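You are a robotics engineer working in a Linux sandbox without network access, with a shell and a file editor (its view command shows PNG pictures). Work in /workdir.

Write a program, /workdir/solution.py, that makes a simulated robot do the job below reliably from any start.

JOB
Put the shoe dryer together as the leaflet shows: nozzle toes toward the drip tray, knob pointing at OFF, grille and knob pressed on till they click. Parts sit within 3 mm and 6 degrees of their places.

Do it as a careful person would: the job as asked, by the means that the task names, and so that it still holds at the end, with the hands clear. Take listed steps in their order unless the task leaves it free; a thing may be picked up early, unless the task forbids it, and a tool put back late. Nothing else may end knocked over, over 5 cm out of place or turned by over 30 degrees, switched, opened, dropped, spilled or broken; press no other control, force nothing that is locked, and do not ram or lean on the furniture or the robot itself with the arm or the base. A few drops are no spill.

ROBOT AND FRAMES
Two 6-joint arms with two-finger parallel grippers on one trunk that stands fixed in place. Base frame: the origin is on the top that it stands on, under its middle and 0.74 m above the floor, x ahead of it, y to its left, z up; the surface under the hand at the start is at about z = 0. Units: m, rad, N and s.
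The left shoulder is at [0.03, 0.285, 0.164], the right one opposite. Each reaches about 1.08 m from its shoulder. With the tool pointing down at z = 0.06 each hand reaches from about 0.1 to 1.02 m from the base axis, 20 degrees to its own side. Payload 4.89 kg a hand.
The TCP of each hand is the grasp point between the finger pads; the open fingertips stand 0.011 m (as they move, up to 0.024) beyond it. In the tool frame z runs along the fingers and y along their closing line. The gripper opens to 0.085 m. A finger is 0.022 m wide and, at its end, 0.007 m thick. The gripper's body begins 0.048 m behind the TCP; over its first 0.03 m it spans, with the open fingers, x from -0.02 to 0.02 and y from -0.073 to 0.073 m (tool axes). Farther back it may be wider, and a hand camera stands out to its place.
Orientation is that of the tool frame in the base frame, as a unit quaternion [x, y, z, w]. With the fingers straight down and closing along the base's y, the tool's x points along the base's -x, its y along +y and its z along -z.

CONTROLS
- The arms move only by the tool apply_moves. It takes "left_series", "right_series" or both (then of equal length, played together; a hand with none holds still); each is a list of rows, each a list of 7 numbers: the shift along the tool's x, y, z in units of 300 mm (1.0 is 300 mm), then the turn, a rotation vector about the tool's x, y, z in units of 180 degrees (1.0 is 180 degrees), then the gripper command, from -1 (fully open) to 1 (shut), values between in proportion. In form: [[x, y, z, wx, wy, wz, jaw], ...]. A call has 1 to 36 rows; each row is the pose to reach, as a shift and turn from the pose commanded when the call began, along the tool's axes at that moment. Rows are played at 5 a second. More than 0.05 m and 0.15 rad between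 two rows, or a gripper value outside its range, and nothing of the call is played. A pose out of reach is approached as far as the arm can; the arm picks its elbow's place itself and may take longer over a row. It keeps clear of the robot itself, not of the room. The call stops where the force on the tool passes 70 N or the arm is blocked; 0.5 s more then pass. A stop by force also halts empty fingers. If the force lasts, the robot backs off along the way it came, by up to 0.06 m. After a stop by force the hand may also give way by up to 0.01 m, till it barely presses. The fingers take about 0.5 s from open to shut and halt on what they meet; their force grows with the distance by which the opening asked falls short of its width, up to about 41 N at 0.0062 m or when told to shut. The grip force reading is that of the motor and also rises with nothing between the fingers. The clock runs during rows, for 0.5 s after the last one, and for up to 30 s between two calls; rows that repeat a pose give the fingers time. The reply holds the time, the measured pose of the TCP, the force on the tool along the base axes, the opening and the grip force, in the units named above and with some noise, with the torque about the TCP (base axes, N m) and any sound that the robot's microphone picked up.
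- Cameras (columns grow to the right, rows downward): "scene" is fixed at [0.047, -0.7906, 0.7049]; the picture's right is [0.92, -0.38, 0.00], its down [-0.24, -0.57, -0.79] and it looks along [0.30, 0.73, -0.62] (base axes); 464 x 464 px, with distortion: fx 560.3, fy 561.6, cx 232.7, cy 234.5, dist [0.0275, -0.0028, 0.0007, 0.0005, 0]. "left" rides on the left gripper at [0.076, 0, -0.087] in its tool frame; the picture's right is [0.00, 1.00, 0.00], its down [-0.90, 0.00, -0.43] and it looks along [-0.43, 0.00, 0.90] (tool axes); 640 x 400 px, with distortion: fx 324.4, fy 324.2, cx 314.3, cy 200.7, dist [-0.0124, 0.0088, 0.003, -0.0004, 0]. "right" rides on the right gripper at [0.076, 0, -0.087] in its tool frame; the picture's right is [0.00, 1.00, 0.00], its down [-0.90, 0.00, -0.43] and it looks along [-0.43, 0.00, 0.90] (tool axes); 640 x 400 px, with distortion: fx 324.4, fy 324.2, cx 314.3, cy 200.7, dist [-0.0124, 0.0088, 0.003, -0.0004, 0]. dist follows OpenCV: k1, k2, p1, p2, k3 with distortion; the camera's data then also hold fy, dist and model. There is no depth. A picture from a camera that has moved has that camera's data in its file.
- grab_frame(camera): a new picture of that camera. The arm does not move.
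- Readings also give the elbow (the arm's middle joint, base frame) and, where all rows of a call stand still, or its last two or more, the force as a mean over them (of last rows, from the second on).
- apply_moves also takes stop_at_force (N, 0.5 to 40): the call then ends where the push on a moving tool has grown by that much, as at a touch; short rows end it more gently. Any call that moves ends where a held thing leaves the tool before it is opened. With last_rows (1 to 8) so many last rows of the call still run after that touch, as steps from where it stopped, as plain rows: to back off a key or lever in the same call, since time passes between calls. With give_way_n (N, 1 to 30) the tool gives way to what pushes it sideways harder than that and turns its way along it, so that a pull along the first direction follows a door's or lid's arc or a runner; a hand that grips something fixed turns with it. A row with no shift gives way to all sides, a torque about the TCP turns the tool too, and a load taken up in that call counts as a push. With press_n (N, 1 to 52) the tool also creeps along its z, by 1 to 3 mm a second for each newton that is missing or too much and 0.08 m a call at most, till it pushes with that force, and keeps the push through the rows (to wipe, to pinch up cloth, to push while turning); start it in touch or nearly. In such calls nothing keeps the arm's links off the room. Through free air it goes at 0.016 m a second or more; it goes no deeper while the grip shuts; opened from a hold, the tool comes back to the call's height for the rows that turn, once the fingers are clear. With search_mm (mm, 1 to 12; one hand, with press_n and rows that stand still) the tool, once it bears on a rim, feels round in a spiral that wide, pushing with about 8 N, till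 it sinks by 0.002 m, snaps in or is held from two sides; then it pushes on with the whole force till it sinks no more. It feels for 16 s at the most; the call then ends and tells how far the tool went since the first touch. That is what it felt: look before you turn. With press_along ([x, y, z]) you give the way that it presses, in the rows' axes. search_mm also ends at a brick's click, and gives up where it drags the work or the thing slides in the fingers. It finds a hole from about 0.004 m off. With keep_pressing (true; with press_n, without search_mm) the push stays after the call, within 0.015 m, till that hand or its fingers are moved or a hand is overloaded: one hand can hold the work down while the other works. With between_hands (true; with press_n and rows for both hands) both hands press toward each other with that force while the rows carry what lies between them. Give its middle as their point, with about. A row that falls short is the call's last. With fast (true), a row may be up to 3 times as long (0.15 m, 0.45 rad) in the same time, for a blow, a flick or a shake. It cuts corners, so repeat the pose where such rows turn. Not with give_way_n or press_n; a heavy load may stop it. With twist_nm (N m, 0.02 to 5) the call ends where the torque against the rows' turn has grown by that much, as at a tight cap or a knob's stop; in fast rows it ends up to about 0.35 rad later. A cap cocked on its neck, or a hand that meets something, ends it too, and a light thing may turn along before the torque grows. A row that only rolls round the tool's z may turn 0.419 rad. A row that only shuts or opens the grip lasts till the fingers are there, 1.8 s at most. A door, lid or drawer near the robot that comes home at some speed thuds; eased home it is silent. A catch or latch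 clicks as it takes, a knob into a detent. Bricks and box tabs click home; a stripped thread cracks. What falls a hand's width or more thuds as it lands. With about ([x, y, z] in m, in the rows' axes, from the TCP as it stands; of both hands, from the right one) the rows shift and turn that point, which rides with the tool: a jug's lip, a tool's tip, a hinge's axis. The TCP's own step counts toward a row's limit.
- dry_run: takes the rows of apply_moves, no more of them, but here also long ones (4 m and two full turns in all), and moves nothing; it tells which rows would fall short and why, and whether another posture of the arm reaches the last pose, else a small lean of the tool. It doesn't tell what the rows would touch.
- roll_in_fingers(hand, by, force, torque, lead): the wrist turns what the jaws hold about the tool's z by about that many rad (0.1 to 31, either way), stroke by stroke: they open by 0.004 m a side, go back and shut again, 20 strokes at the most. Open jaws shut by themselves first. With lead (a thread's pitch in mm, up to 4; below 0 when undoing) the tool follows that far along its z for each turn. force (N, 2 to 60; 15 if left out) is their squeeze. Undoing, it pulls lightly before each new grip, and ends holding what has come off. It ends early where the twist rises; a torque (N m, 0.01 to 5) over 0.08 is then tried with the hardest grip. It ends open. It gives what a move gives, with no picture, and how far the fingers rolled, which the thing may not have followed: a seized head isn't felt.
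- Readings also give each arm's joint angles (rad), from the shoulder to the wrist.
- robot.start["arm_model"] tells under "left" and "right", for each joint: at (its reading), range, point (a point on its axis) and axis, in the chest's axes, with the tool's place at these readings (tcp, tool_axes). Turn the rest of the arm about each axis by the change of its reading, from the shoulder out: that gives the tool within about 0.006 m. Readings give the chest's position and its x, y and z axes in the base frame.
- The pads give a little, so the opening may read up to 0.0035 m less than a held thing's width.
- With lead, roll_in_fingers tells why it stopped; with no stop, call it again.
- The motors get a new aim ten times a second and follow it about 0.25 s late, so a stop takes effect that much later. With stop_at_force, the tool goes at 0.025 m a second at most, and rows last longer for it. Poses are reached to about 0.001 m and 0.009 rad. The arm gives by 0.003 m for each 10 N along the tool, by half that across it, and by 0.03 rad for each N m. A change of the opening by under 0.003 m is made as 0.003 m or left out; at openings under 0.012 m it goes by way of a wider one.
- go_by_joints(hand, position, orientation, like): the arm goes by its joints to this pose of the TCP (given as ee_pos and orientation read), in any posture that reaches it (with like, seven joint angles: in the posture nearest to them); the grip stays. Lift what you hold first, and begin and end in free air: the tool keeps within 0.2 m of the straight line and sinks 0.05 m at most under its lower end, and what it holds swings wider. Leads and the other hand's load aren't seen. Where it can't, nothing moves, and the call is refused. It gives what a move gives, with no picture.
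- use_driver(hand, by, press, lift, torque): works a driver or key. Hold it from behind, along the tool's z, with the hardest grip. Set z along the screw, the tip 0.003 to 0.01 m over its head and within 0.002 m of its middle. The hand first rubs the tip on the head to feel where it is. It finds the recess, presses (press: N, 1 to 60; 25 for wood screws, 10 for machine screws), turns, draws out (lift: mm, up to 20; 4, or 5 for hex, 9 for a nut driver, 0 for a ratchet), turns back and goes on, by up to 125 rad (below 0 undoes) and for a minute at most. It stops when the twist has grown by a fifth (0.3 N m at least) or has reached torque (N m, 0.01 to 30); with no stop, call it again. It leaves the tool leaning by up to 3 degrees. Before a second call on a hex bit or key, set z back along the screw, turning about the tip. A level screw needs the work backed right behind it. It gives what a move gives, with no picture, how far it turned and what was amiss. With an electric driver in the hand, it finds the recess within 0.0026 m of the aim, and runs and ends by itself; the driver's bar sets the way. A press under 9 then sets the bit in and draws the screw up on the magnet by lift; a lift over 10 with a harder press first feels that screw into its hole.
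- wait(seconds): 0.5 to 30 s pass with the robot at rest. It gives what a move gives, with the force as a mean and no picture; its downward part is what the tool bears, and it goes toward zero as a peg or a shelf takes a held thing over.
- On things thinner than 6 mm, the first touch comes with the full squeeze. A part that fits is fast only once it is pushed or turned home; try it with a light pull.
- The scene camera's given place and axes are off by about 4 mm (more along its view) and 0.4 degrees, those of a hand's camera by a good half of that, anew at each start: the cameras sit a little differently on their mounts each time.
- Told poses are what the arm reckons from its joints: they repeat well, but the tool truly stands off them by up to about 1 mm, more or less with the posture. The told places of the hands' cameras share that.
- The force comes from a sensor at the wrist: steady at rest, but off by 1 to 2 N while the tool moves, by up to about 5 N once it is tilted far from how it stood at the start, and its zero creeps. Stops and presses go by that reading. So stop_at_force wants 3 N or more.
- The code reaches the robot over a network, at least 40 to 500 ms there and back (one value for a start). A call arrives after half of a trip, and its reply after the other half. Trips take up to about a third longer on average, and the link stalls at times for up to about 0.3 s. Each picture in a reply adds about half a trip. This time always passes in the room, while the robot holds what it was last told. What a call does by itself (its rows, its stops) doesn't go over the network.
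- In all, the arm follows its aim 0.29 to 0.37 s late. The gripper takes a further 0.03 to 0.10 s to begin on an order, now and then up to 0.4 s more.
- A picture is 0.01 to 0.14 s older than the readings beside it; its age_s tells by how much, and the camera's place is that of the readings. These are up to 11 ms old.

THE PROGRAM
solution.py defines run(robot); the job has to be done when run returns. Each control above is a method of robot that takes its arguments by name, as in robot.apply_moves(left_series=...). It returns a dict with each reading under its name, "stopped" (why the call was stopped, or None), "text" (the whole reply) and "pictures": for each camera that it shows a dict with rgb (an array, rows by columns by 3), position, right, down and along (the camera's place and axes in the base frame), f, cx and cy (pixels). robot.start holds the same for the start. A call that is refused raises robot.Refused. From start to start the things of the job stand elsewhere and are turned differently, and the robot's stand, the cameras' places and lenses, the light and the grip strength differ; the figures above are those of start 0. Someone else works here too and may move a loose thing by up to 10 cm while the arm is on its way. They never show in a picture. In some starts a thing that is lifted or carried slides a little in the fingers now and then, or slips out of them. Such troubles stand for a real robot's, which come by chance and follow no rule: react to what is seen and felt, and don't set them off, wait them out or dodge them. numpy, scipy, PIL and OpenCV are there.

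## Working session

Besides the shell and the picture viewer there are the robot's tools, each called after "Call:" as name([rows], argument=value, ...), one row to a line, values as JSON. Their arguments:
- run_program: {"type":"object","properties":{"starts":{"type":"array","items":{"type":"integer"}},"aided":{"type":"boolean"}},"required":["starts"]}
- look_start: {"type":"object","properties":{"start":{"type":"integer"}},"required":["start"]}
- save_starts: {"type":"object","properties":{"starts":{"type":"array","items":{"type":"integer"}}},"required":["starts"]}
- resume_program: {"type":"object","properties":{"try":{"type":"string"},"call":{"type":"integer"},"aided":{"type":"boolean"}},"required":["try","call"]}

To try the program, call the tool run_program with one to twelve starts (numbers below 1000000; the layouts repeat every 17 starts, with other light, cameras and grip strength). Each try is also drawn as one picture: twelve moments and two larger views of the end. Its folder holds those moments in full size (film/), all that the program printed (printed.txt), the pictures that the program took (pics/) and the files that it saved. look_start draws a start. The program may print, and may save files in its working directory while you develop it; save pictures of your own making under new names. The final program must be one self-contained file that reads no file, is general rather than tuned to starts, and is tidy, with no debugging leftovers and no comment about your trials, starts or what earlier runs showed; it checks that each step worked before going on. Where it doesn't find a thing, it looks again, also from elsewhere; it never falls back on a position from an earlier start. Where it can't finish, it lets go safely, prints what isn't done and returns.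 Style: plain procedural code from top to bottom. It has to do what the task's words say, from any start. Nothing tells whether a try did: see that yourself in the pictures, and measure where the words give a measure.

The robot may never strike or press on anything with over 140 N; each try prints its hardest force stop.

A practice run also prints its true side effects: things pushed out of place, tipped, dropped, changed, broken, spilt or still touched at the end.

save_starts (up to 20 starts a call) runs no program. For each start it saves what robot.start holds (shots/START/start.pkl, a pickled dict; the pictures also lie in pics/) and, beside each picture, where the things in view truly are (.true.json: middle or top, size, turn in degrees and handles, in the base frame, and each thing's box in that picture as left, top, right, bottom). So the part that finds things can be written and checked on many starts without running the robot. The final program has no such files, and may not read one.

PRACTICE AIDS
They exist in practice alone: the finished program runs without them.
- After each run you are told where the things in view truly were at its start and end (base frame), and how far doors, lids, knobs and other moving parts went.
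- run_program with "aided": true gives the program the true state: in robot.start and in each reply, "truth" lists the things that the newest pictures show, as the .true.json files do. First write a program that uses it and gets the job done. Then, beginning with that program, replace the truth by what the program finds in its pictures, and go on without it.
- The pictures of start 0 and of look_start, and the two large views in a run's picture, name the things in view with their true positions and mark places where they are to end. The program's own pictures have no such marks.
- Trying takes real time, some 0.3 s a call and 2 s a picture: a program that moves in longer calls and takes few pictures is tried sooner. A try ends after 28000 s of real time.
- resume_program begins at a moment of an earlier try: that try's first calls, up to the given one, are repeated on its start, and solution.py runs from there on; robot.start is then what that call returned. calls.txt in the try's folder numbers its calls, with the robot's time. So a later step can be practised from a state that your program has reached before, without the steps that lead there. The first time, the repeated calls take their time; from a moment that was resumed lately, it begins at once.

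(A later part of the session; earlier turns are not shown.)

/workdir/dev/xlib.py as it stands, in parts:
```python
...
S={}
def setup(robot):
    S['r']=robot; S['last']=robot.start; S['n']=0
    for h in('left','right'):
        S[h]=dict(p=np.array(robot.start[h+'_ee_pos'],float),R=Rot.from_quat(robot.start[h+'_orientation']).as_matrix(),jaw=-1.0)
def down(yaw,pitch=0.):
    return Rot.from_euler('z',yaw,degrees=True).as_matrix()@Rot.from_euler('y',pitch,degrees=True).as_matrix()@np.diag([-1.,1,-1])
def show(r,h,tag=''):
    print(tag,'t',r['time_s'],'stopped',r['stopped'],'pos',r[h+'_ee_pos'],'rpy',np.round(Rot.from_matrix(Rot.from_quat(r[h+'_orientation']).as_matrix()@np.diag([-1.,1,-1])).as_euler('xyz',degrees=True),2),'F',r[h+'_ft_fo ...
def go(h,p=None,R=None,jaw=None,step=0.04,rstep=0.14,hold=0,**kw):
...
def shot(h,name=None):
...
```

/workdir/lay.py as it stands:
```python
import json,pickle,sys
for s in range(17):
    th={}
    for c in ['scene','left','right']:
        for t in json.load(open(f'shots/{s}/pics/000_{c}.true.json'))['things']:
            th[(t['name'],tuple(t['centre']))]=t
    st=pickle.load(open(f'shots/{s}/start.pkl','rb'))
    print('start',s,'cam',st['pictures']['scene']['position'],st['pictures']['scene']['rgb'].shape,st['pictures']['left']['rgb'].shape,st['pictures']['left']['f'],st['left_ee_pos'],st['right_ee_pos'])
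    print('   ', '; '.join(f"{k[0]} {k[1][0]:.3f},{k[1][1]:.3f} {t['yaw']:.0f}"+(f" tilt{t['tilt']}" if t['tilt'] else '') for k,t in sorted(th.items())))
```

Call:
run_program(starts=[0], aided=true)

```text
start 0: the program ran to its end; ended at 41 s after 28 calls; force stops 0; side effects: none; picture: runs/003_start0/film.png
truly, at the start (base frame, m): dryer body middle [0.316, -0.023, 0.04], turned -87.0 degrees; charcoal filter middle [0.459, 0.239, 0.027], turned 162.0 degrees; drip tray middle [0.409, 0.37, 0.011], turned 1.0 degrees; air tube middle [0.353, 0.224, 0.048], turned -170.0 degrees; air tube middle [0.47, -0.117, 0.048], turned 15.0 degrees; air tube middle [0.164, 0.084, 0.048], turned -147.0 degrees; shoe nozzle middle [0.47, -0.211, 0.049], turned 27.0 degrees; shoe nozzle middle [0.414, -0.324, 0.049], turned -156.0 degrees; fan grille middle [0.205, -0.334, 0.012], turned -172.0 degrees; timer knob middle [0.441, -0.432, 0.01], turned -141.0 degrees; dryer leaflet middle [0.617, -0.047, 0.133], turned -90.0 degrees
truly, at the end (base frame, m): dryer body middle [0.316, -0.023, 0.04], turned -87.0 degrees; charcoal filter middle [0.459, 0.239, 0.027], turned 162.0 degrees; drip tray middle [0.409, 0.37, 0.011], turned 1.0 degrees; air tube middle [0.07, 0.117, 0.048], turned -124.0 degrees; air tube middle [0.353, 0.224, 0.048], turned -170.0 degrees; air tube middle [0.47, -0.117, 0.048], turned 15.0 degrees; air tube middle [0.164, 0.084, 0.048], turned -147.0 degrees; shoe nozzle middle [0.47, -0.211, 0.049], turned 27.0 degrees; shoe nozzle middle [0.414, -0.324, 0.049], turned -156.0 degrees; fan grille middle [0.205, -0.334, 0.012], turned -172.0 degrees; timer knob middle [0.441, -0.432, 0.01], turned -141.0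 degrees; dryer leaflet middle [0.617, -0.047, 0.133], turned -90.0 degrees
606] rpy [-0.11 -0.11  0.  ] F [-0.3, 0.1, -0.2] T [0.01, -0.04, -0.01] w 0.0853 gf 0.0 q [0.342, -0.148, 0.0, 1.672, 1.525, 1.573, 0.342] [] []
 t 7.5 stopped None pos [0.5882, -0.1795, 0.2876] rpy [  0.34 -24.96   0.04] F [0.4, 0.7, -0.7] T [-0.07, -0.01, -0.07] w 0.0853 gf 0.0 q [0.234, 0.016, 0.0, 1.876, 2.318, 1.665, 0.213] [] []
 t 10.1 stopped None pos [0.5886, -0.0463, 0.2878] rpy [  0.25 -25.07  -0.05] F [0.2, 0.6, -0.5] T [-0.06, -0.03, -0.07] w 0.0853 gf 0.0 q [0.48, 0.194, 0.0, 1.669, 2.257, 1.765, 0.44] [] []
 t 12.7 stopped None pos [0.5886, 0.0906, 0.2878] rpy [  0.25 -25.07  -0.05] F [0.4, 0.4, -1.0] T [-0.03, -0.03, -0.06] w 0.0853 gf 0.0 q [0.672, 0.419, 0.0, 1.356, 2.129, 1.834, 0.623] [] []
 t 16.1 stopped None pos [0.5433, -0.1793, 0.2122] rpy [  0.22 -25.07   0.07] F [0.4, 1.1, -1.1] T [-0.12, -0.02, -0.09] w 0.0853 gf 0.1 q [0.258, 0.002, 0.0, 2.103, 2.531, 1.674, 0.236] [] []
 t 18.7 stopped None pos [0.5435, -0.0465, 0.212] rpy [  0.25 -25.07  -0.05] F [0.6, 1.2, -1.2] T [-0.13, -0.03, -0.09] w 0.0853 gf 0.1 q [0.52, 0.187, 0.0, 1.885, 2.459, 1.78, 0.478] [] []
 t 21.5 stopped None pos [0.5438, 0.0902, 0.2128] rpy [  0.25 -25.07  -0.05] F [0.7, 1.1, -1.5] T [-0.13, -0.03, -0.09] w 0.0853 gf 0.1 q [0.716, 0.407, 0.0, 1.574, 2.321, 1.85, 0.667] [] []
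 t 24.9 stopped None pos [0.4986, -0.1792, 0.1371] rpy [  0.22 -25.07   0.07] F [0.6, 1.7, -1.1] T [-0.19, 0.0, -0.12] w 0.0853 gf 0.0 q [0.29, 0.044, 0.0, 2.3, 2.766, 1.686, 0.264] [] []
 t 27.4 stopped None pos [0.4984, -0.0462, 0.1375] rpy [  0.25 -25.07  -0.05] F [1.3, 0.3, -1.0] T [-0.02, 0.08, -0.04] w 0.0853 gf 0.1 q [0.567, 0.227, 0.0, 2.063, 2.667, 1.798, 0.524] [] []
 t 30.0 stopped None pos [0.4979, 0.0905, 0.1376] rpy [  0.25 -25.07  -0.05] F [0.4, 1.0, -0.7] T [-0.1, -0.01, -0.09] w 0.0853 gf 0.0 q [0.766, 0.435, 0.0, 1.745, 2.508, 1.866, 0.717] [] []
taken
dict_keys(['stopped', 'text', 'taken', 'truth', 'pictures'])
 t 35.8 stopped None pos [0.3508, -0.1196, 0.1715] rpy [ 0.14 20.04  0.14] F [-0.2, 0.0, 1.3] T [-0.02, -0.08, 0.01] w 0.0853 gf 0.0 q [0.393, 0.014, 0.0, 1.972, 1.663, 1.438, 0.368] [] []
 t 38.2 stopped None pos [0.3504, -0.0195, 0.1718] rpy [ 0.04 19.92  0.24] F [-0.6, -0.6, 0.8] T [0.08, -0.12, -0.03] w 0.0853 gf 0.0 q [0.572, 0.176, 0.0, 1.799, 1.679, 1.384, 0.541] [] []
 t 40.7 stopped None pos [0.3507, 0.0808, 0.1721] rpy [ 0.04 19.92  0.24] F [-0.5, -1.0, 0.8] T [0.13, -0.12, -0.04] w 0.0853 gf 0.1 q [0.714, 0.351, 0.0, 1.576, 1.662, 1.346, 0.679] [] []
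```

```bash
cd /workdir/runs/003_start0; ls . pics film; head -c 3000 printed.txt; cat calls.txt | head -8; cat > /workdir/dev/sheet.py <<'E'
import sys,pickle,cv2,numpy as np
out=sys.argv[1]; cols=int(sys.argv[2]); sc=float(sys.argv[3]); rot='r' in sys.argv[4]
ims=[]
for f in sys.argv[5:]:
    im=pickle.load(open(f,'rb'))['rgb'][:,:,::-1] if f.endswith('pkl') else cv2.imread(f)
    if rot: im=im[::-1,::-1]
    im=cv2.resize(np.ascontiguousarray(im),None,fx=sc,fy=sc,interpolation=cv2.INTER_CUBIC if sc>1 else cv2.INTER_AREA)
    cv2.putText(im,f.split('/')[-1],(4,14),0,.45,(0,255,255),1)
    ims.append(im)
H=max(i.shape[0] for i in ims);W=max(i.shape[1] for i in ims)
o=np.zeros((H*((len(ims)+cols-1)//cols),W*cols,3),np.uint8)
for k,i in enumerate(ims): o[k//cols*H:k//cols*H+i.shape[0],k%cols*W:k%cols*W+i.shape[1]]=i
cv2.imwrite('/workdir/pics/'+out+'.png',o)
E
python3 /workdir/dev/sheet.py a 2 1.2 r v001.pkl v002.pkl v003.pkl v004.pkl v005.pkl v006.pkl;  python3 /workdir/dev/sheet.py b 2 1.2 r v007.pkl v008.pkl v009.pkl v011.pkl v012.pkl v013.pkl
```

```text
.:
calls.txt
film
film.png
pics
printed.txt
solution.py
v001.pkl
v002.pkl
v003.pkl
v004.pkl
v005.pkl
v006.pkl
v007.pkl
v008.pkl
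v009.pkl
v010.pkl
v011.pkl
v012.pkl
v013.pkl

film:
00_0s.png
01_5s.png
02_5s.png
03_10s.png
04_16s.png
05_21s.png
06_21s.png
07_27s.png
08_33s.png
09_38s.png
10_38s.png
11_41s.png

pics:
000_left.json
000_left.png
000_right.json
000_right.png
000_scene.json
000_scene.png
005_right.json
005_right.png
007_right.json
007_right.png
010_right.json
010_right.png
013_right.json
013_right.png
015_right.json
015_right.png
018_right.json
018_right.png
020_right.json
020_right.png
023_right.json
023_right.png
025_right.json
025_right.png
028_right.json
028_right.png
030_right.json
030_right.png
033_right.json
033_right.png
035_right.json
035_right.png
dict_keys(['stopped', 'text', 'time_s', 'left_ee_pos', 'left_orientation', 'left_ft_force', 'left_ft_torque', 'left_grip_width', 'left_grasp_force', 'left_joint angles', 'left_elbow', 'right_ee_pos', 'right_orientation', 'right_ft_force', 'right_ft_torque', 'right_grip_width', 'right_grasp_force', 'right_joint angles', 'right_elbow', 'chest position', 'chest axes', 'truth', 'pictures', 'arm_model'])
time_s: 3.5
left_ee_pos: [0.3745, 0.3993, 0.343]
left_orientation: [0.003, 1.0, -0.004, 0.004]
left_ft_force: [0.2, 0.0, -0.1]
left_ft_torque: [-0.01, 0.03, 0.02]
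left_grip_width: 0.0853
left_grasp_force: 0.0
left_joint angles: [-0.38, -0.504, 0.0, 1.951, 1.45, 1.562, -0.387]
left_elbow: [-0.1281, 0.3371, 0.5361]
right_ee_pos: [0.4994, -0.2558, 0.3627]
right_orientation: [0.0, 1.0, 0.0, 0.0]
right_ft_force: [0.1, 0.6, 0.0]
right_ft_torque: [-0.1, 0.02, -0.02]
right_grip_width: 0.0853
right_grasp_force: 0.0
right_joint angles: [0.068, -0.099, 0.0, 1.625, 1.525, 1.571, 0.068]
right_elbow: [0.017, -0.4161, 0.5869]
left joints allow a turn about the tool's z of: [2.618, -3.316]
the left forearm leant on something, up to 66 N
chest position: [0.0001, 0.0001, 0.1642]
chest axes: [[1.0, 0.0001, 0.0], [-0.0001, 1.0, 0.0], [0.0, 0.0, 1.0]]
hardest press of base, trunk or arm so far: 60 N
stops so far: 1
stopped in row 9 (left hand): the arm was blocked (forearm on something outside); the commanded pose is now the measured one
dict_keys(['stopped', 'text', 'time_s', 'left_ee_pos', 'left_orientation', 'left_ft_force', 'left_ft_torque', 'left_grip_width', 'left_grasp_force', 'left_joint angles', 'left_elbow', 'right_ee_pos', 'right_orientation', 'right_ft_force', 'right_ft_torque', 'right_grip_width', 'right_grasp_force', 'right_joint angles', 'right_elbow', "left joints allow a turn about the tool's z of", 'the left forearm leant on something, up to 66 N', 'chest position', 'chest axes', 'hardest press of base, trunk or arm so far', 'stops so far', 'stopped in row 9 (left hand)', 'truth', 'pictures'])
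 t 5.3 stopped None pos [0.4198, -0.1504, 0.3606] rpy [-0.11 -0.11  0.  ] F [-0.3, 0.1, -0.2] T [0.01, -0.04, -0.01] w 0.0853 gf 0.0 q [0.342, -0.148, 0.0, 1.672, 1.525, 1.573, 0.342] [] []
 t 7.5 stopped None pos [0.5882, -0.1795, 0.2876] rpy [  0.34 -24.96   0.04] F [0.4, 0.7, -0.7] T [-0.07, -0.01, -0.07] w 0.0853 gf 0.0 q [0.234, 0.016, 0.0, 1.876, 2.318, 1.665, 0.213] [] []
 t 10.1 stopped None pos [0.5886, -0.0463, 0.2878] rpy [  0.25 -25.07  -0.05] F [0.2, 0.6, -0.5] T [-0.06, -0.03, -0.07] w 0.0853 gf 0.0 q [0.48, 0.194, 0.0, 1.669, 2.257, 1.765, 0.44] [] []
 t 12.7 stopped None pos [0.5886, 0.0906, 0.2878] rpy [  0.25 -25.07  -0.05] F [0.4, 0.4, -1.0] T [-0.03, -0.03, -0.06] w 0.0853 gf 0.0 q [0.672, 0.419, 0.0, 1.356, 2.129, 1.834, 0.623] [] []
 t 16.1 stopped None pos [0.5433, -0.1793, 0.2122] rpy [  0.22 -25.07   0.07] F [0.4, 1.1, -1.1] T [-0.12, -0.02, -0.09] w 0.0853 gf 0.1 q [0.258, 0.002, 0.0, 2.103, 2.531, 1.674, 0.236] [] []
 t 18.7 stopped None 1 3.5 s apply_moves
2 5.3 s apply_moves
3 7.5 s apply_moves
4 7.9 s grab_frame
5 10.1 s apply_moves
6 10.5 s grab_frame
7 12.7 s apply_moves
8 13.1 s grab_frame
```

View /workdir/pics/a.png

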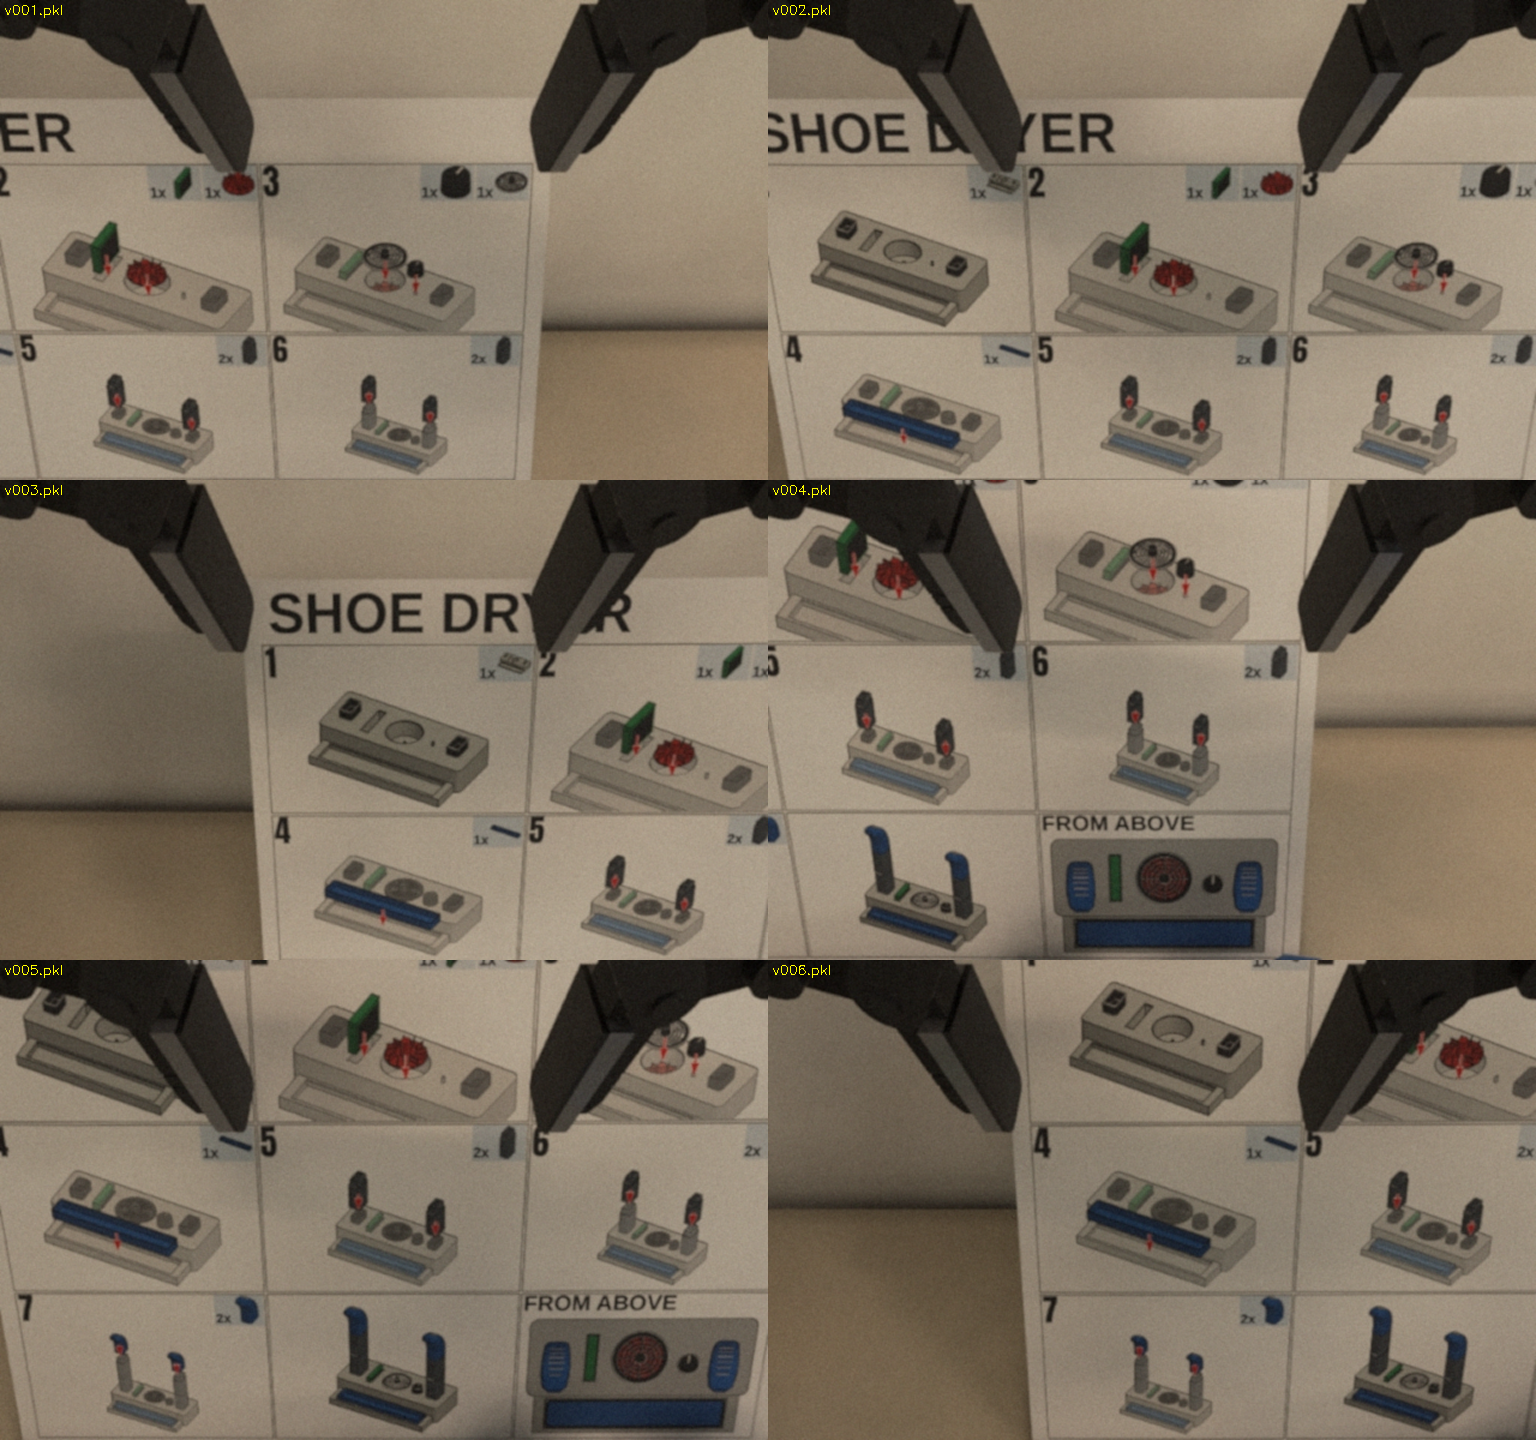

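View /workdir/pics/b.png

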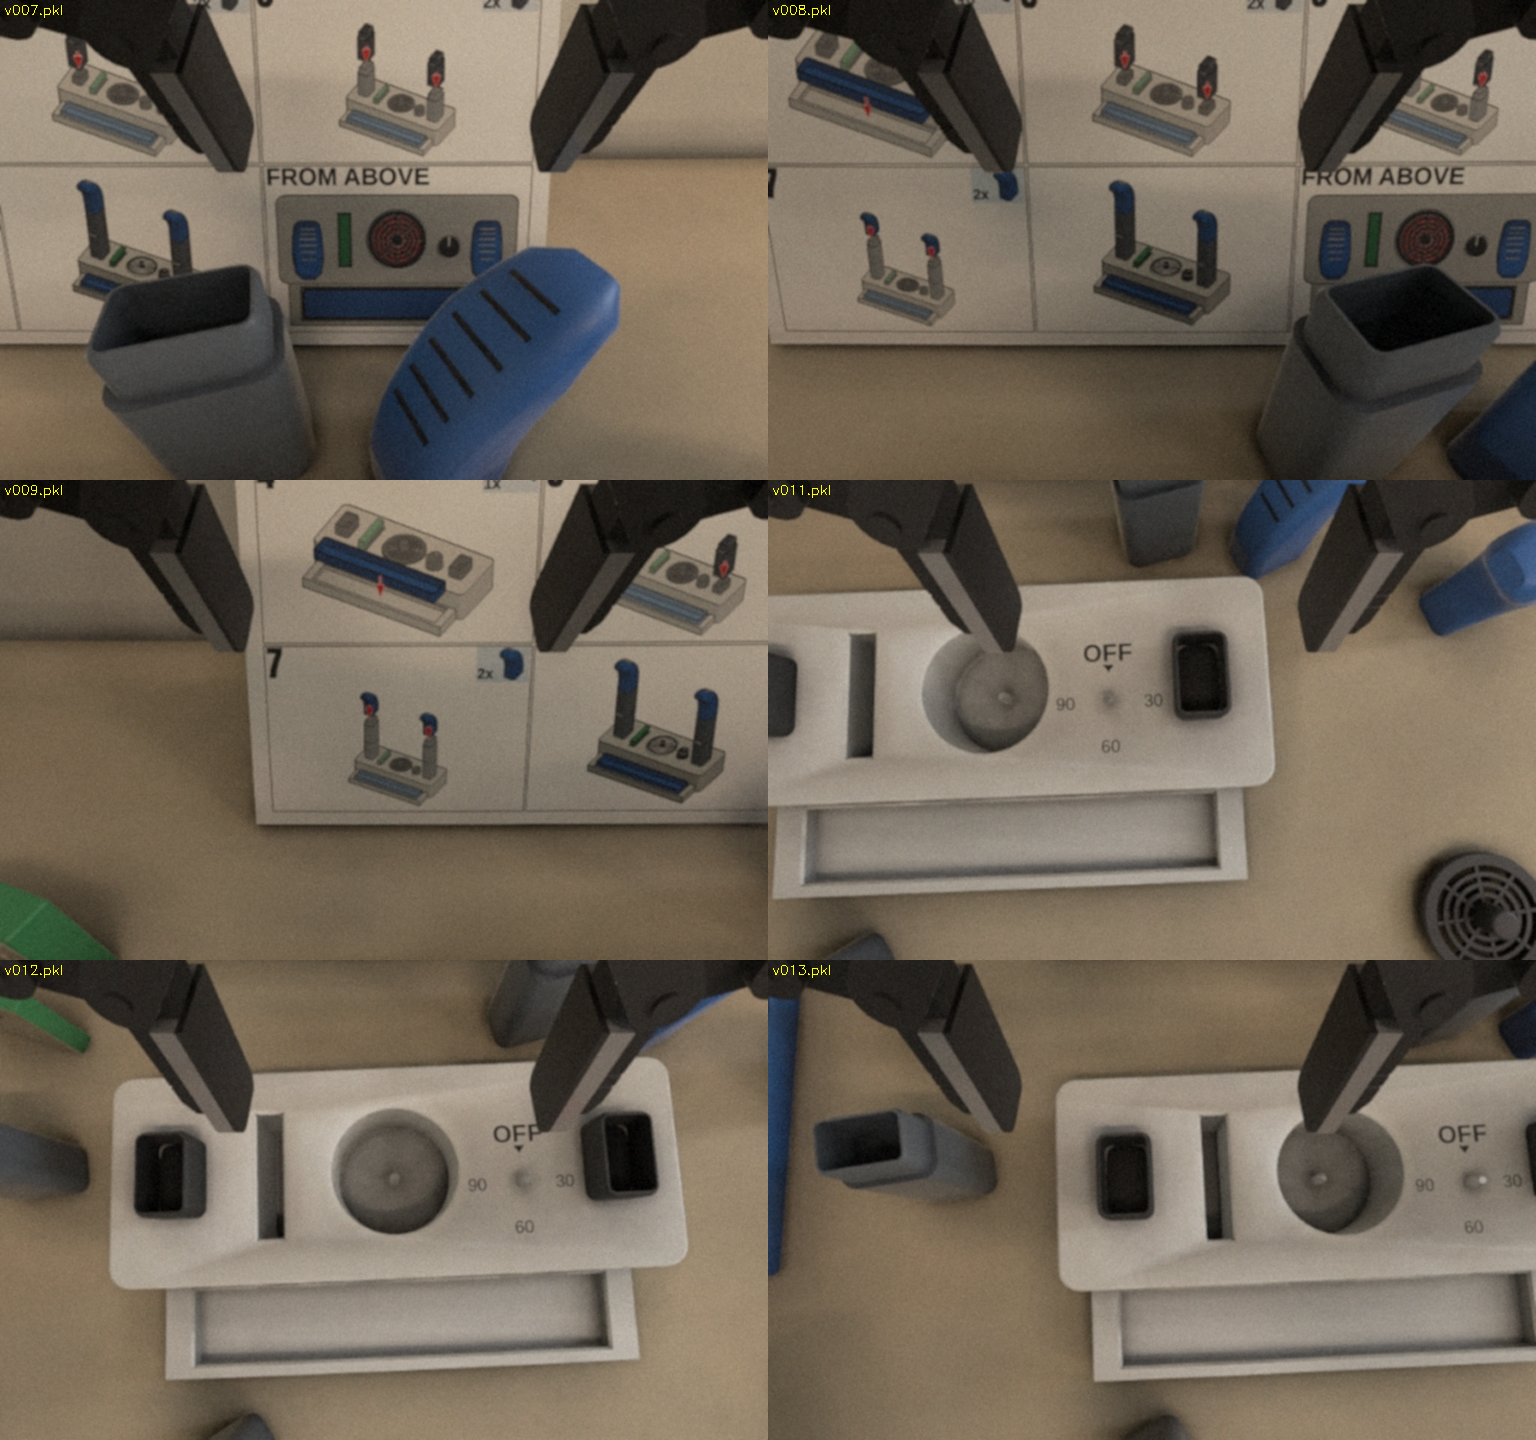

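View /workdir/runs/003_start0/film.png

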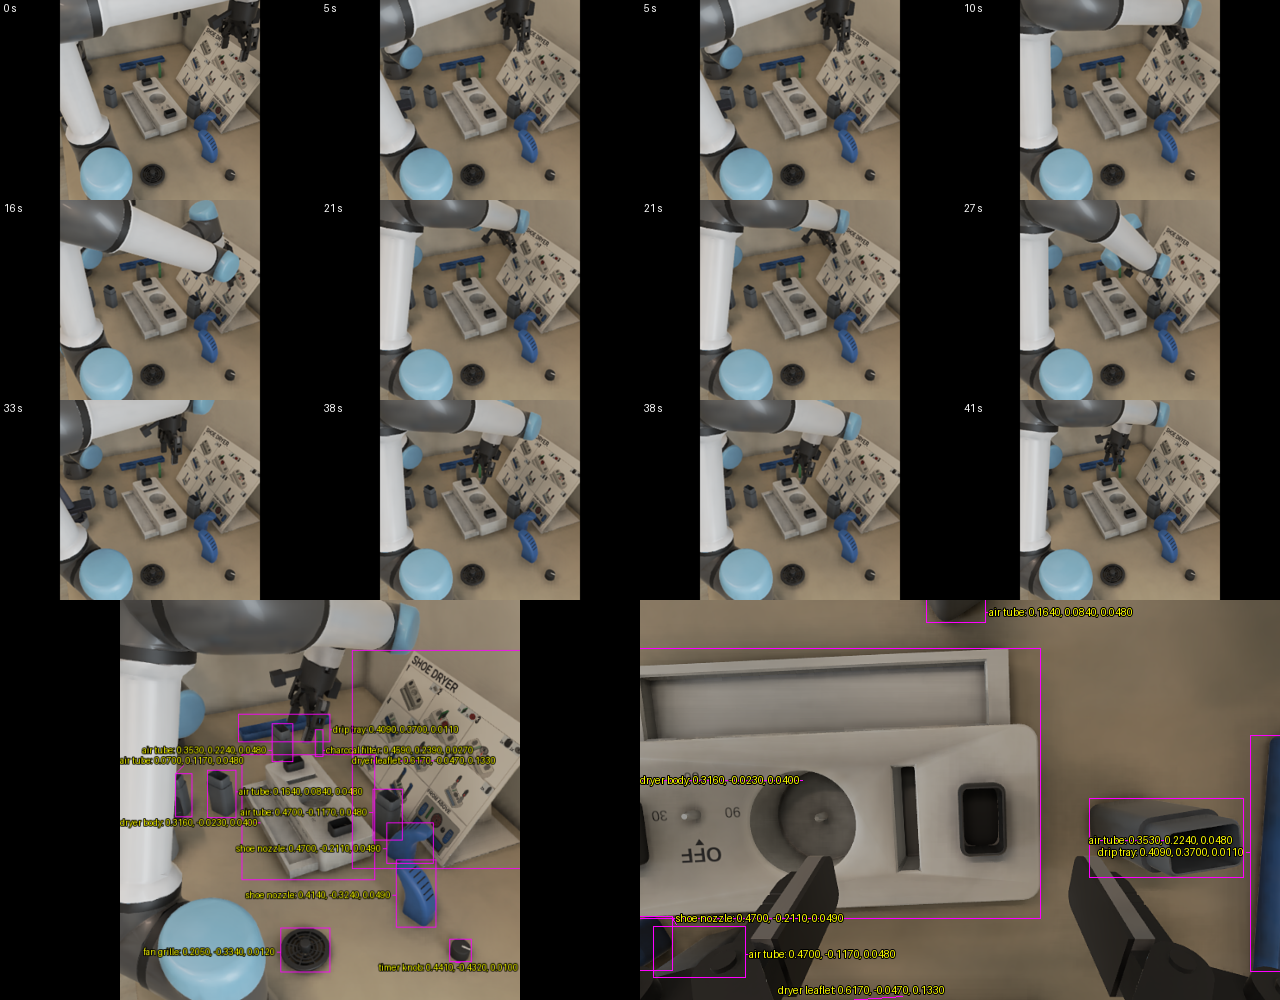

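```bash
cd /workdir && python3 -c "import torch" 2>&1 | tail -1; python3 -c "import sklearn" 2>&1 | tail -1; python3 -c "import numba" 2>&1 | tail -1;  python3 -c "import matplotlib" 2>&1 | tail -1; which gcc g++ cc; python3 --version; cat > dev/geo.py <<'E'
import numpy as np, cv2, pickle
def camR(c):
    R=np.array([c['right'],c['down'],c['along']],float)
    u,_,vt=np.linalg.svd(R); return u@vt
def proj(c,P):
    q=(np.asarray(P,float)-np.array(c['position']))@camR(c).T
    z=q[...,2]; x=q[...,0]/z; y=q[...,1]/z
    k1,k2,p1,p2,k3=c['dist']; r2=x*x+y*y; d=1+r2*(k1+r2*(k2+r2*k3))
    u=x*d+2*p1*x*y+p2*(r2+2*x*x); v=y*d+p1*(r2+2*y*y)+2*p2*x*y
    return np.stack([u*c['f']+c['cx'],v*c['fy']+c['cy']],-1),z
def ray(c,uv):
    K=np.array([[c['f'],0,c['cx']],[0,c['fy'],c['cy']],[0,0,1]])
    n=cv2.undistortPoints(np.array(uv,float).reshape(-1,1,2),K,np.array(c['dist'],float)).reshape(-1,2)
    return np.c_[n,np.ones(len(n))]@camR(c)
def hit(c,uv,z=0):
    d=ray(c,uv); p=np.array(c['position']); return p+d*((z-p[2])/d[:,2])[:,None]
def ortho(c,z=0,x=(-0.3,0.9),y=(-0.8,0.8),res=0.004):
    X,Y=np.meshgrid(np.arange(x[1],x[0],-res),np.arange(y[1],y[0],-res),indexing='ij')
    uv,d=proj(c,np.stack([X,Y,X*0+z],-1)); uv[d<=0.01]=-100
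    uv=np.clip(uv,-100,5000).astype(np.float32)
    return cv2.remap(c['rgb'],uv[...,0],uv[...,1],cv2.INTER_LINEAR)
E
python3 - <<'E'
import sys; sys.path.insert(0,'dev')
from geo import *
ims=[]
for s in range(17):
    st=pickle.load(open(f'shots/{s}/start.pkl','rb'))
    o=ortho(st['pictures']['scene'])
    for h in('left','right'):
        l=ortho(st['pictures'][h]); m=l.max(-1)>0; m[:50]&=True; o[m]=l[m]
    o=o[:,:,::-1].copy()
    for y in(0.5,0.6,0.7,-0.6): cv2.line(o,(int((0.8-y)/.004),0),(int((0.8-y)/.004),300),(0,255,0),1)
    for x in(0.7,0.8,0): cv2.line(o,(0,int((0.9-x)/.004)),(400,int((0.9-x)/.004)),(0,255,0),1)
    cv2.putText(o,str(s),(5,20),0,.7,(0,255,255),2)
    ims.append(o[:300,:400])
ims+= [ims[0]*0]*3
cv2.imwrite('pics/a.png',np.vstack([np.hstack(ims[i*4:i*4+4]) for i in range(5)]))
E
```

```text
ModuleNotFoundError: No module named 'torch'
ModuleNotFoundError: No module named 'sklearn'
ModuleNotFoundError: No module named 'numba'
ModuleNotFoundError: No module named 'matplotlib'
Python 3.13.15which: no gcc in (/usr/local/sbin:/usr/local/bin:/usr/sbin:/usr/bin:/sbin:/bin)
which: no g++ in (/usr/local/sbin:/usr/local/bin:/usr/sbin:/usr/bin:/sbin:/bin)
which: no cc in (/usr/local/sbin:/usr/local/bin:/usr/sbin:/usr/bin:/sbin:/bin)
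```

View /workdir/pics/a.png

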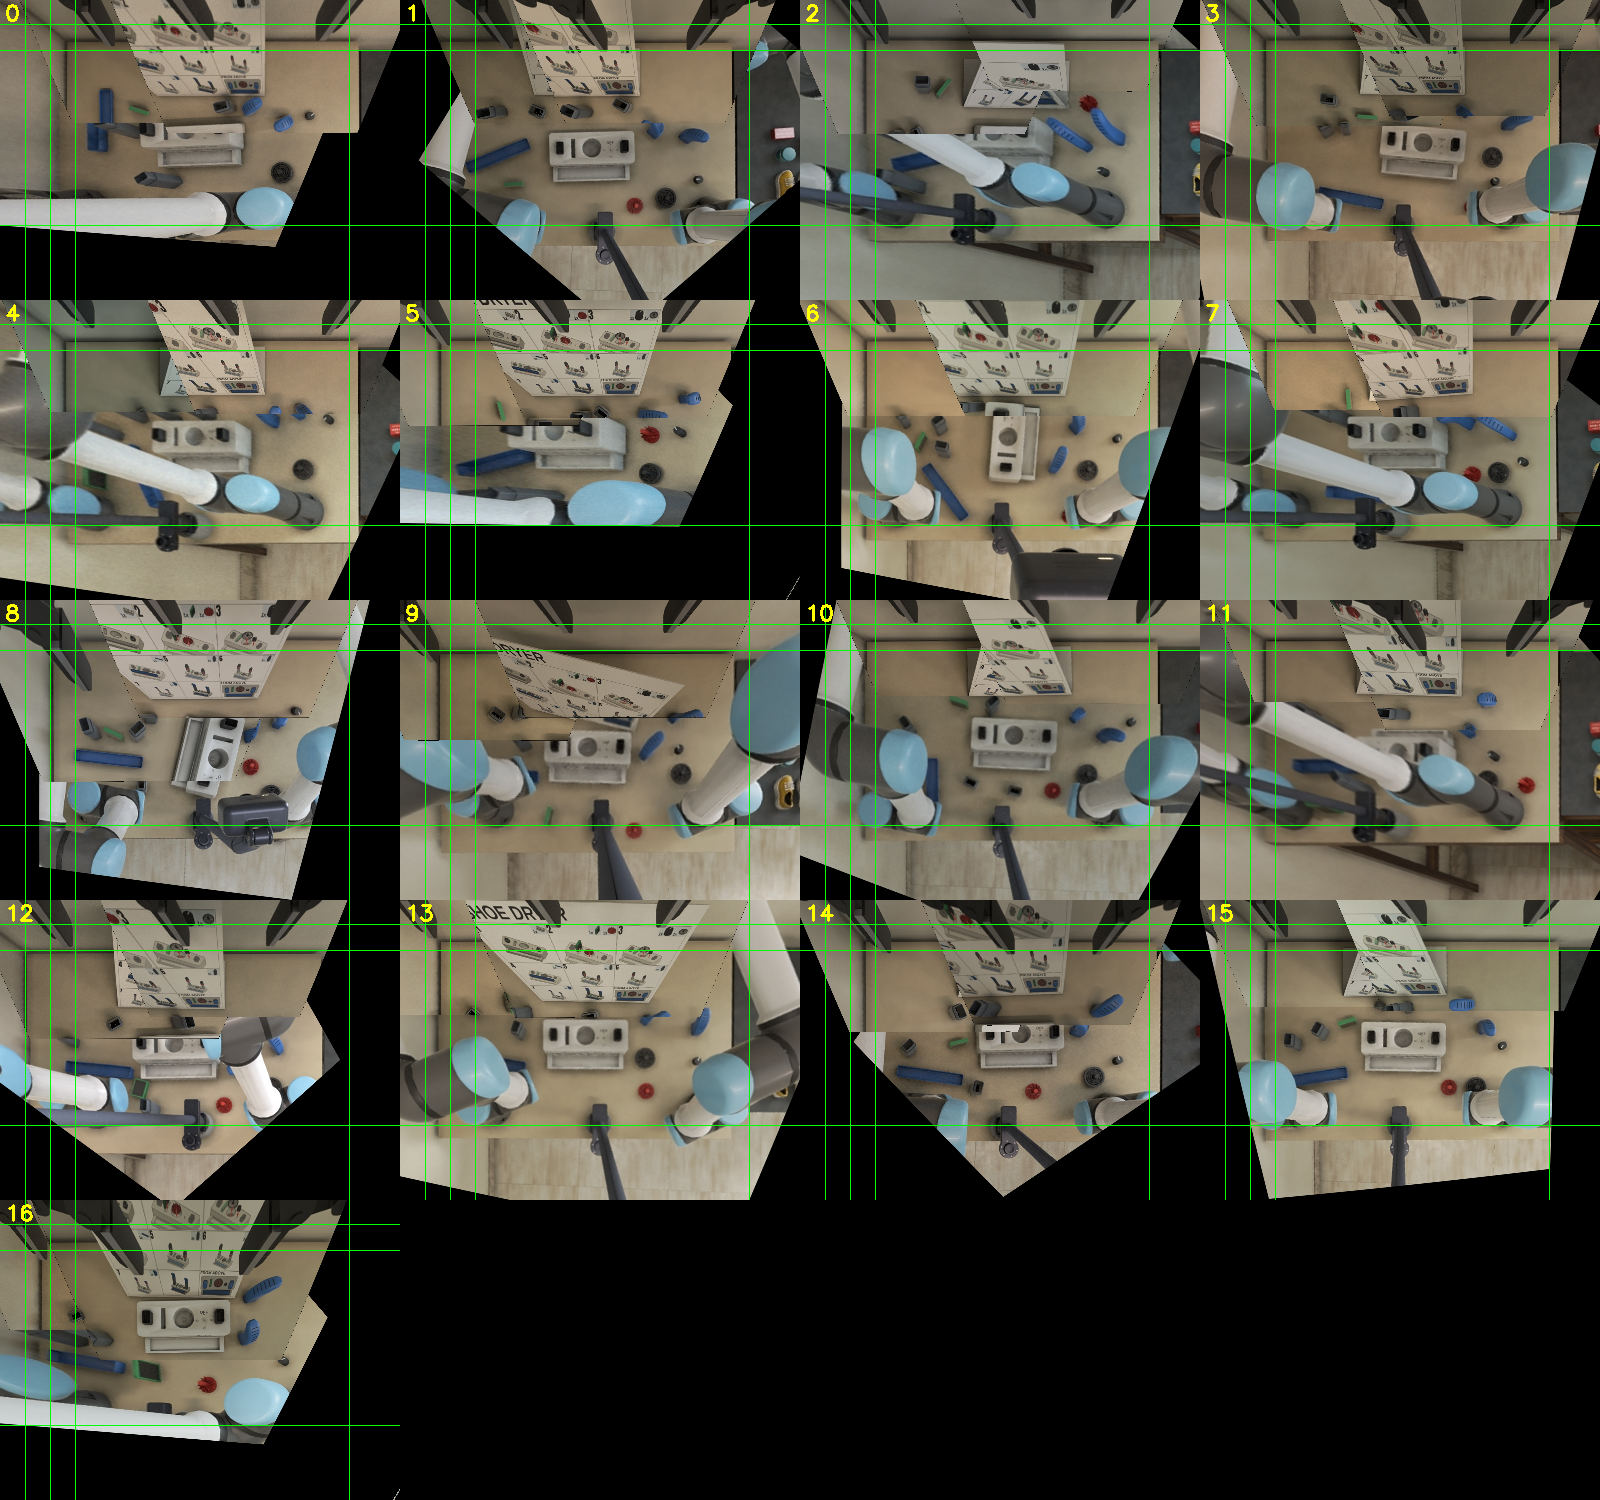

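```bash
cd /workdir && python3 - <<'E'
import sys; sys.path.insert(0,'dev')
from geo import *
ims=[]
for s,(x0,y0) in ((2,(40,0)),(7,(0,0)),(12,(0,130)),(1,(200,150)),(13,(130,150)),(8,(200,150))):
    st=pickle.load(open(f'shots/{s}/start.pkl','rb')); c=st['pictures']['scene']
    im=cv2.resize(c['rgb'][y0:y0+314,x0:x0+250,::-1],None,fx=2,fy=2,interpolation=cv2.INTER_CUBIC)
    for z in np.arange(0,1.3,.1):
        uv,d=proj(c,[0,0,z]); p=((uv-[x0,y0])*2+.5).astype(int)
        if d>0: cv2.circle(im,tuple(map(int,p)),2,(0,255,0),-1); cv2.putText(im,f'{z:.1f}',tuple(map(int,p+[4,0])),0,.35,(0,255,0))
    ims.append(im)
cv2.imwrite('pics/a.png',np.vstack([np.hstack(ims[:3]),np.hstack(ims[3:])]))
E
```

```text
(no output)
```

View /workdir/pics/a.png

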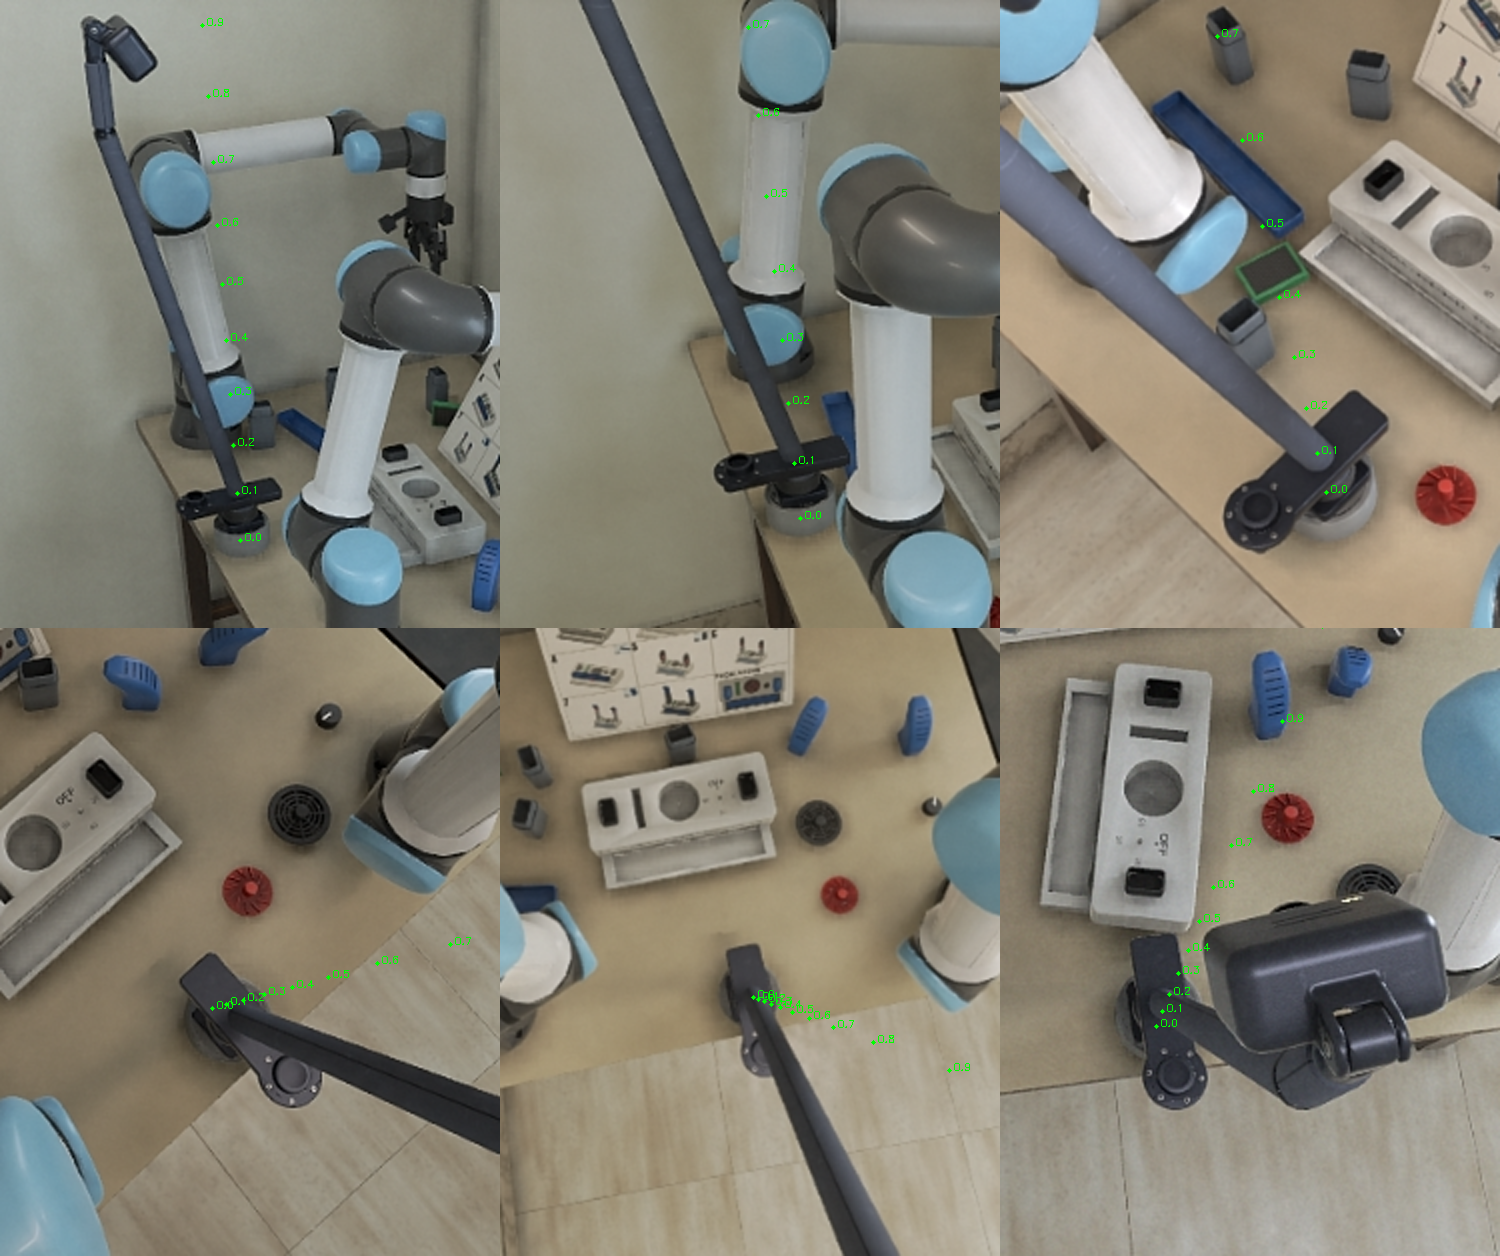

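```bash
cd /workdir
cat > dev/kin0.py <<'E'
FLIP=np.diag([-1.,1,-1]); SIDE={'left':1,'right':-1}
QLO=np.array([-2.96,-1.65,.04,-1.15,-2.96,-3.05]); QHI=np.array([2.96,1.95,2.86,4.76,2.96,3.05])
def fk(h,q):
    psi=-q[0]; e=np.array([np.cos(psi),np.sin(psi),0]); n=np.array([-e[1],e[0],0]); z=np.array([0,0,1.])
    phi=q[1]+q[2]-q[3]
    w=np.array([.06,.42,.164])-.134*n+.425*(np.sin(q[1])*e+np.cos(q[1])*z)+.392*(np.sin(q[1]+q[2])*e+np.cos(q[1]+q[2])*z)+.1*(np.cos(phi)*e-np.sin(phi)*z)
    R=Rot.from_euler('z',psi).as_matrix()@Rot.from_euler('YXZ',[phi,q[4]-np.pi/2,q[5]]).as_matrix()@FLIP
    M=np.diag([1.,SIDE[h],1])
    return M@(w+.242*R[:,2]),M@R@M
def ik(h,p,R):
    M=np.diag([1.,SIDE[h],1]); p=M@p; R=M@R@M
    w=p-.242*R[:,2]-[.06,.42,.164]; r=np.hypot(w[0],w[1]); psi=np.arctan2(w[1],w[0])+np.arcsin(.134/r)
    phi,th,ro=Rot.from_matrix(Rot.from_euler('z',-psi).as_matrix()@R@FLIP).as_euler('YXZ')
    a=np.sqrt(r*r-.134**2)-.1*np.cos(phi); b=w[2]+.1*np.sin(phi)
    el=np.arccos((a*a+b*b-.425**2-.392**2)/(2*.425*.392)); li=np.arctan2(a,b)-np.arctan2(.392*np.sin(el),.425+.392*np.cos(el))
    return np.array([-psi,li,el,li+el-phi,th+np.pi/2,ro])
def qnow(h): return np.delete(np.array(S['last'][h+'_joint angles']),2)
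def goq(h,p,R,jaw=None,q=None):
    a=S[h]; q0=ik(h,a['p'],a['R']); q1=ik(h,np.array(p,float),R) if q is None else q
    assert np.all(q1>QLO) and np.all(q1<QHI),q1
    jaw=a['jaw'] if jaw is None else jaw
    ps=[fk(h,q0+(q1-q0)*t) for t in np.linspace(0,1,200)]
    s=np.r_[0,np.cumsum([max(np.linalg.norm(x[0]-y[0])/.043,Rot.from_matrix(x[1].T@y[1]).magnitude()/.13) for x,y in zip(ps,ps[1:])])]
    n=max(1,int(np.ceil(s[-1]))); ts=np.interp(np.linspace(0,s[-1],n+1)[1:],s,np.linspace(0,1,200))
    ps=[fk(h,q0+(q1-q0)*t) for t in ts]; ps.append(ps[-1])
    for i in range(0,len(ps),36):
        rows=[[float(x) for x in np.r_[a['R'].T@(p-a['p'])/.3,Rot.from_matrix(a['R'].T@R).as_rotvec()/np.pi,jaw]] for p,R in ps[i:i+36]]
        r=S['r'].apply_moves(**{h+'_series':rows}); a['p'],a['R']=ps[i:i+36][-1]; a['jaw']=jaw; S['last']=r
        if r['stopped']: print(r['text']); raise SystemExit
    return r
def lookq(h,target,dist,yaw,pitch):
    R=down(yaw,pitch)
    cam=np.array(target)-dist*(R@np.array([-.43,0,.903]))
    return goq(h,cam-R@np.array([.076,0,-.087]),R)
def jawfor(w): return 1-2*w/.085
E
cat dev/xlib.py dev/kin0.py > solution.py; cat >> solution.py <<'E'
def run(robot):
    setup(robot)
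    for h in('left','right'):
        print(fk(h,qnow(h))[0],S[h]['p'],ik(h,S[h]['p'],S[h]['R']),qnow(h))
    print(robot.start['truth'])
    # left camera looks straight down from above the show place
    P=np.array([0.40,0.05,0.22])
    goq('right',[0.35,-0.2,0.3],down(0))
    lookq('left',P+[0,0.0,0.0],0.17,-45,25.5); shot('left','l0')
    def showit(name,rolls):
        Rs=down(50,-90)
        goq('right',[0.33,-0.15,0.25],down(50,-45))
        for ro in rolls:
            R=Rs@Rot.from_euler('z',ro,degrees=True).as_matrix()
            r=goq('right',P-0.02*R[:,2],R); show(r,'right'); S['last']=r
            shot('left',f'{name}_side{ro}')
            pickle.dump({k:r[k] for k in r if k.startswith('right_')},open(f'{name}_side{ro}_r.pk','wb'))
        R=down(50,-135)@Rot.from_euler('z',90,degrees=True).as_matrix()
        r=goq('right',P-[0,0,0.02]-0.02*R[:,2],R); shot('left',f'{name}_under')
        pickle.dump({k:r[k] for k in r if k.startswith('right_')},open(f'{name}_under_r.pk','wb'))
        goq('right',[0.33,-0.15,0.25],down(50,-45))
    showit('empty',[90,180-10,0])
    for name,xy,yaw,z in(('wheel',(0.354,-0.205),-9,0.027),('knob',(0.362,-0.329),-56,0.02),('grille',(0.199,-0.208),-49,0.024)):
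        for i,(ya,pi) in enumerate(((0,25.5),(0,0),(90,0),(-60,-15))):
            if name!='grille' and i==3: ya,pi=0,-20
            if name=='grille' and i==3: ya,pi=60,-15
            goq('right',[xy[0],xy[1],0.2],down(ya,pi))
            lookq('right',[*xy,z/2],0.17 if i else 0.15,ya,pi); shot('right',f'{name}_t{i}')
            go('right',S['right']['p']+[0,0,0.1])
E
```

```text
(no output)
```

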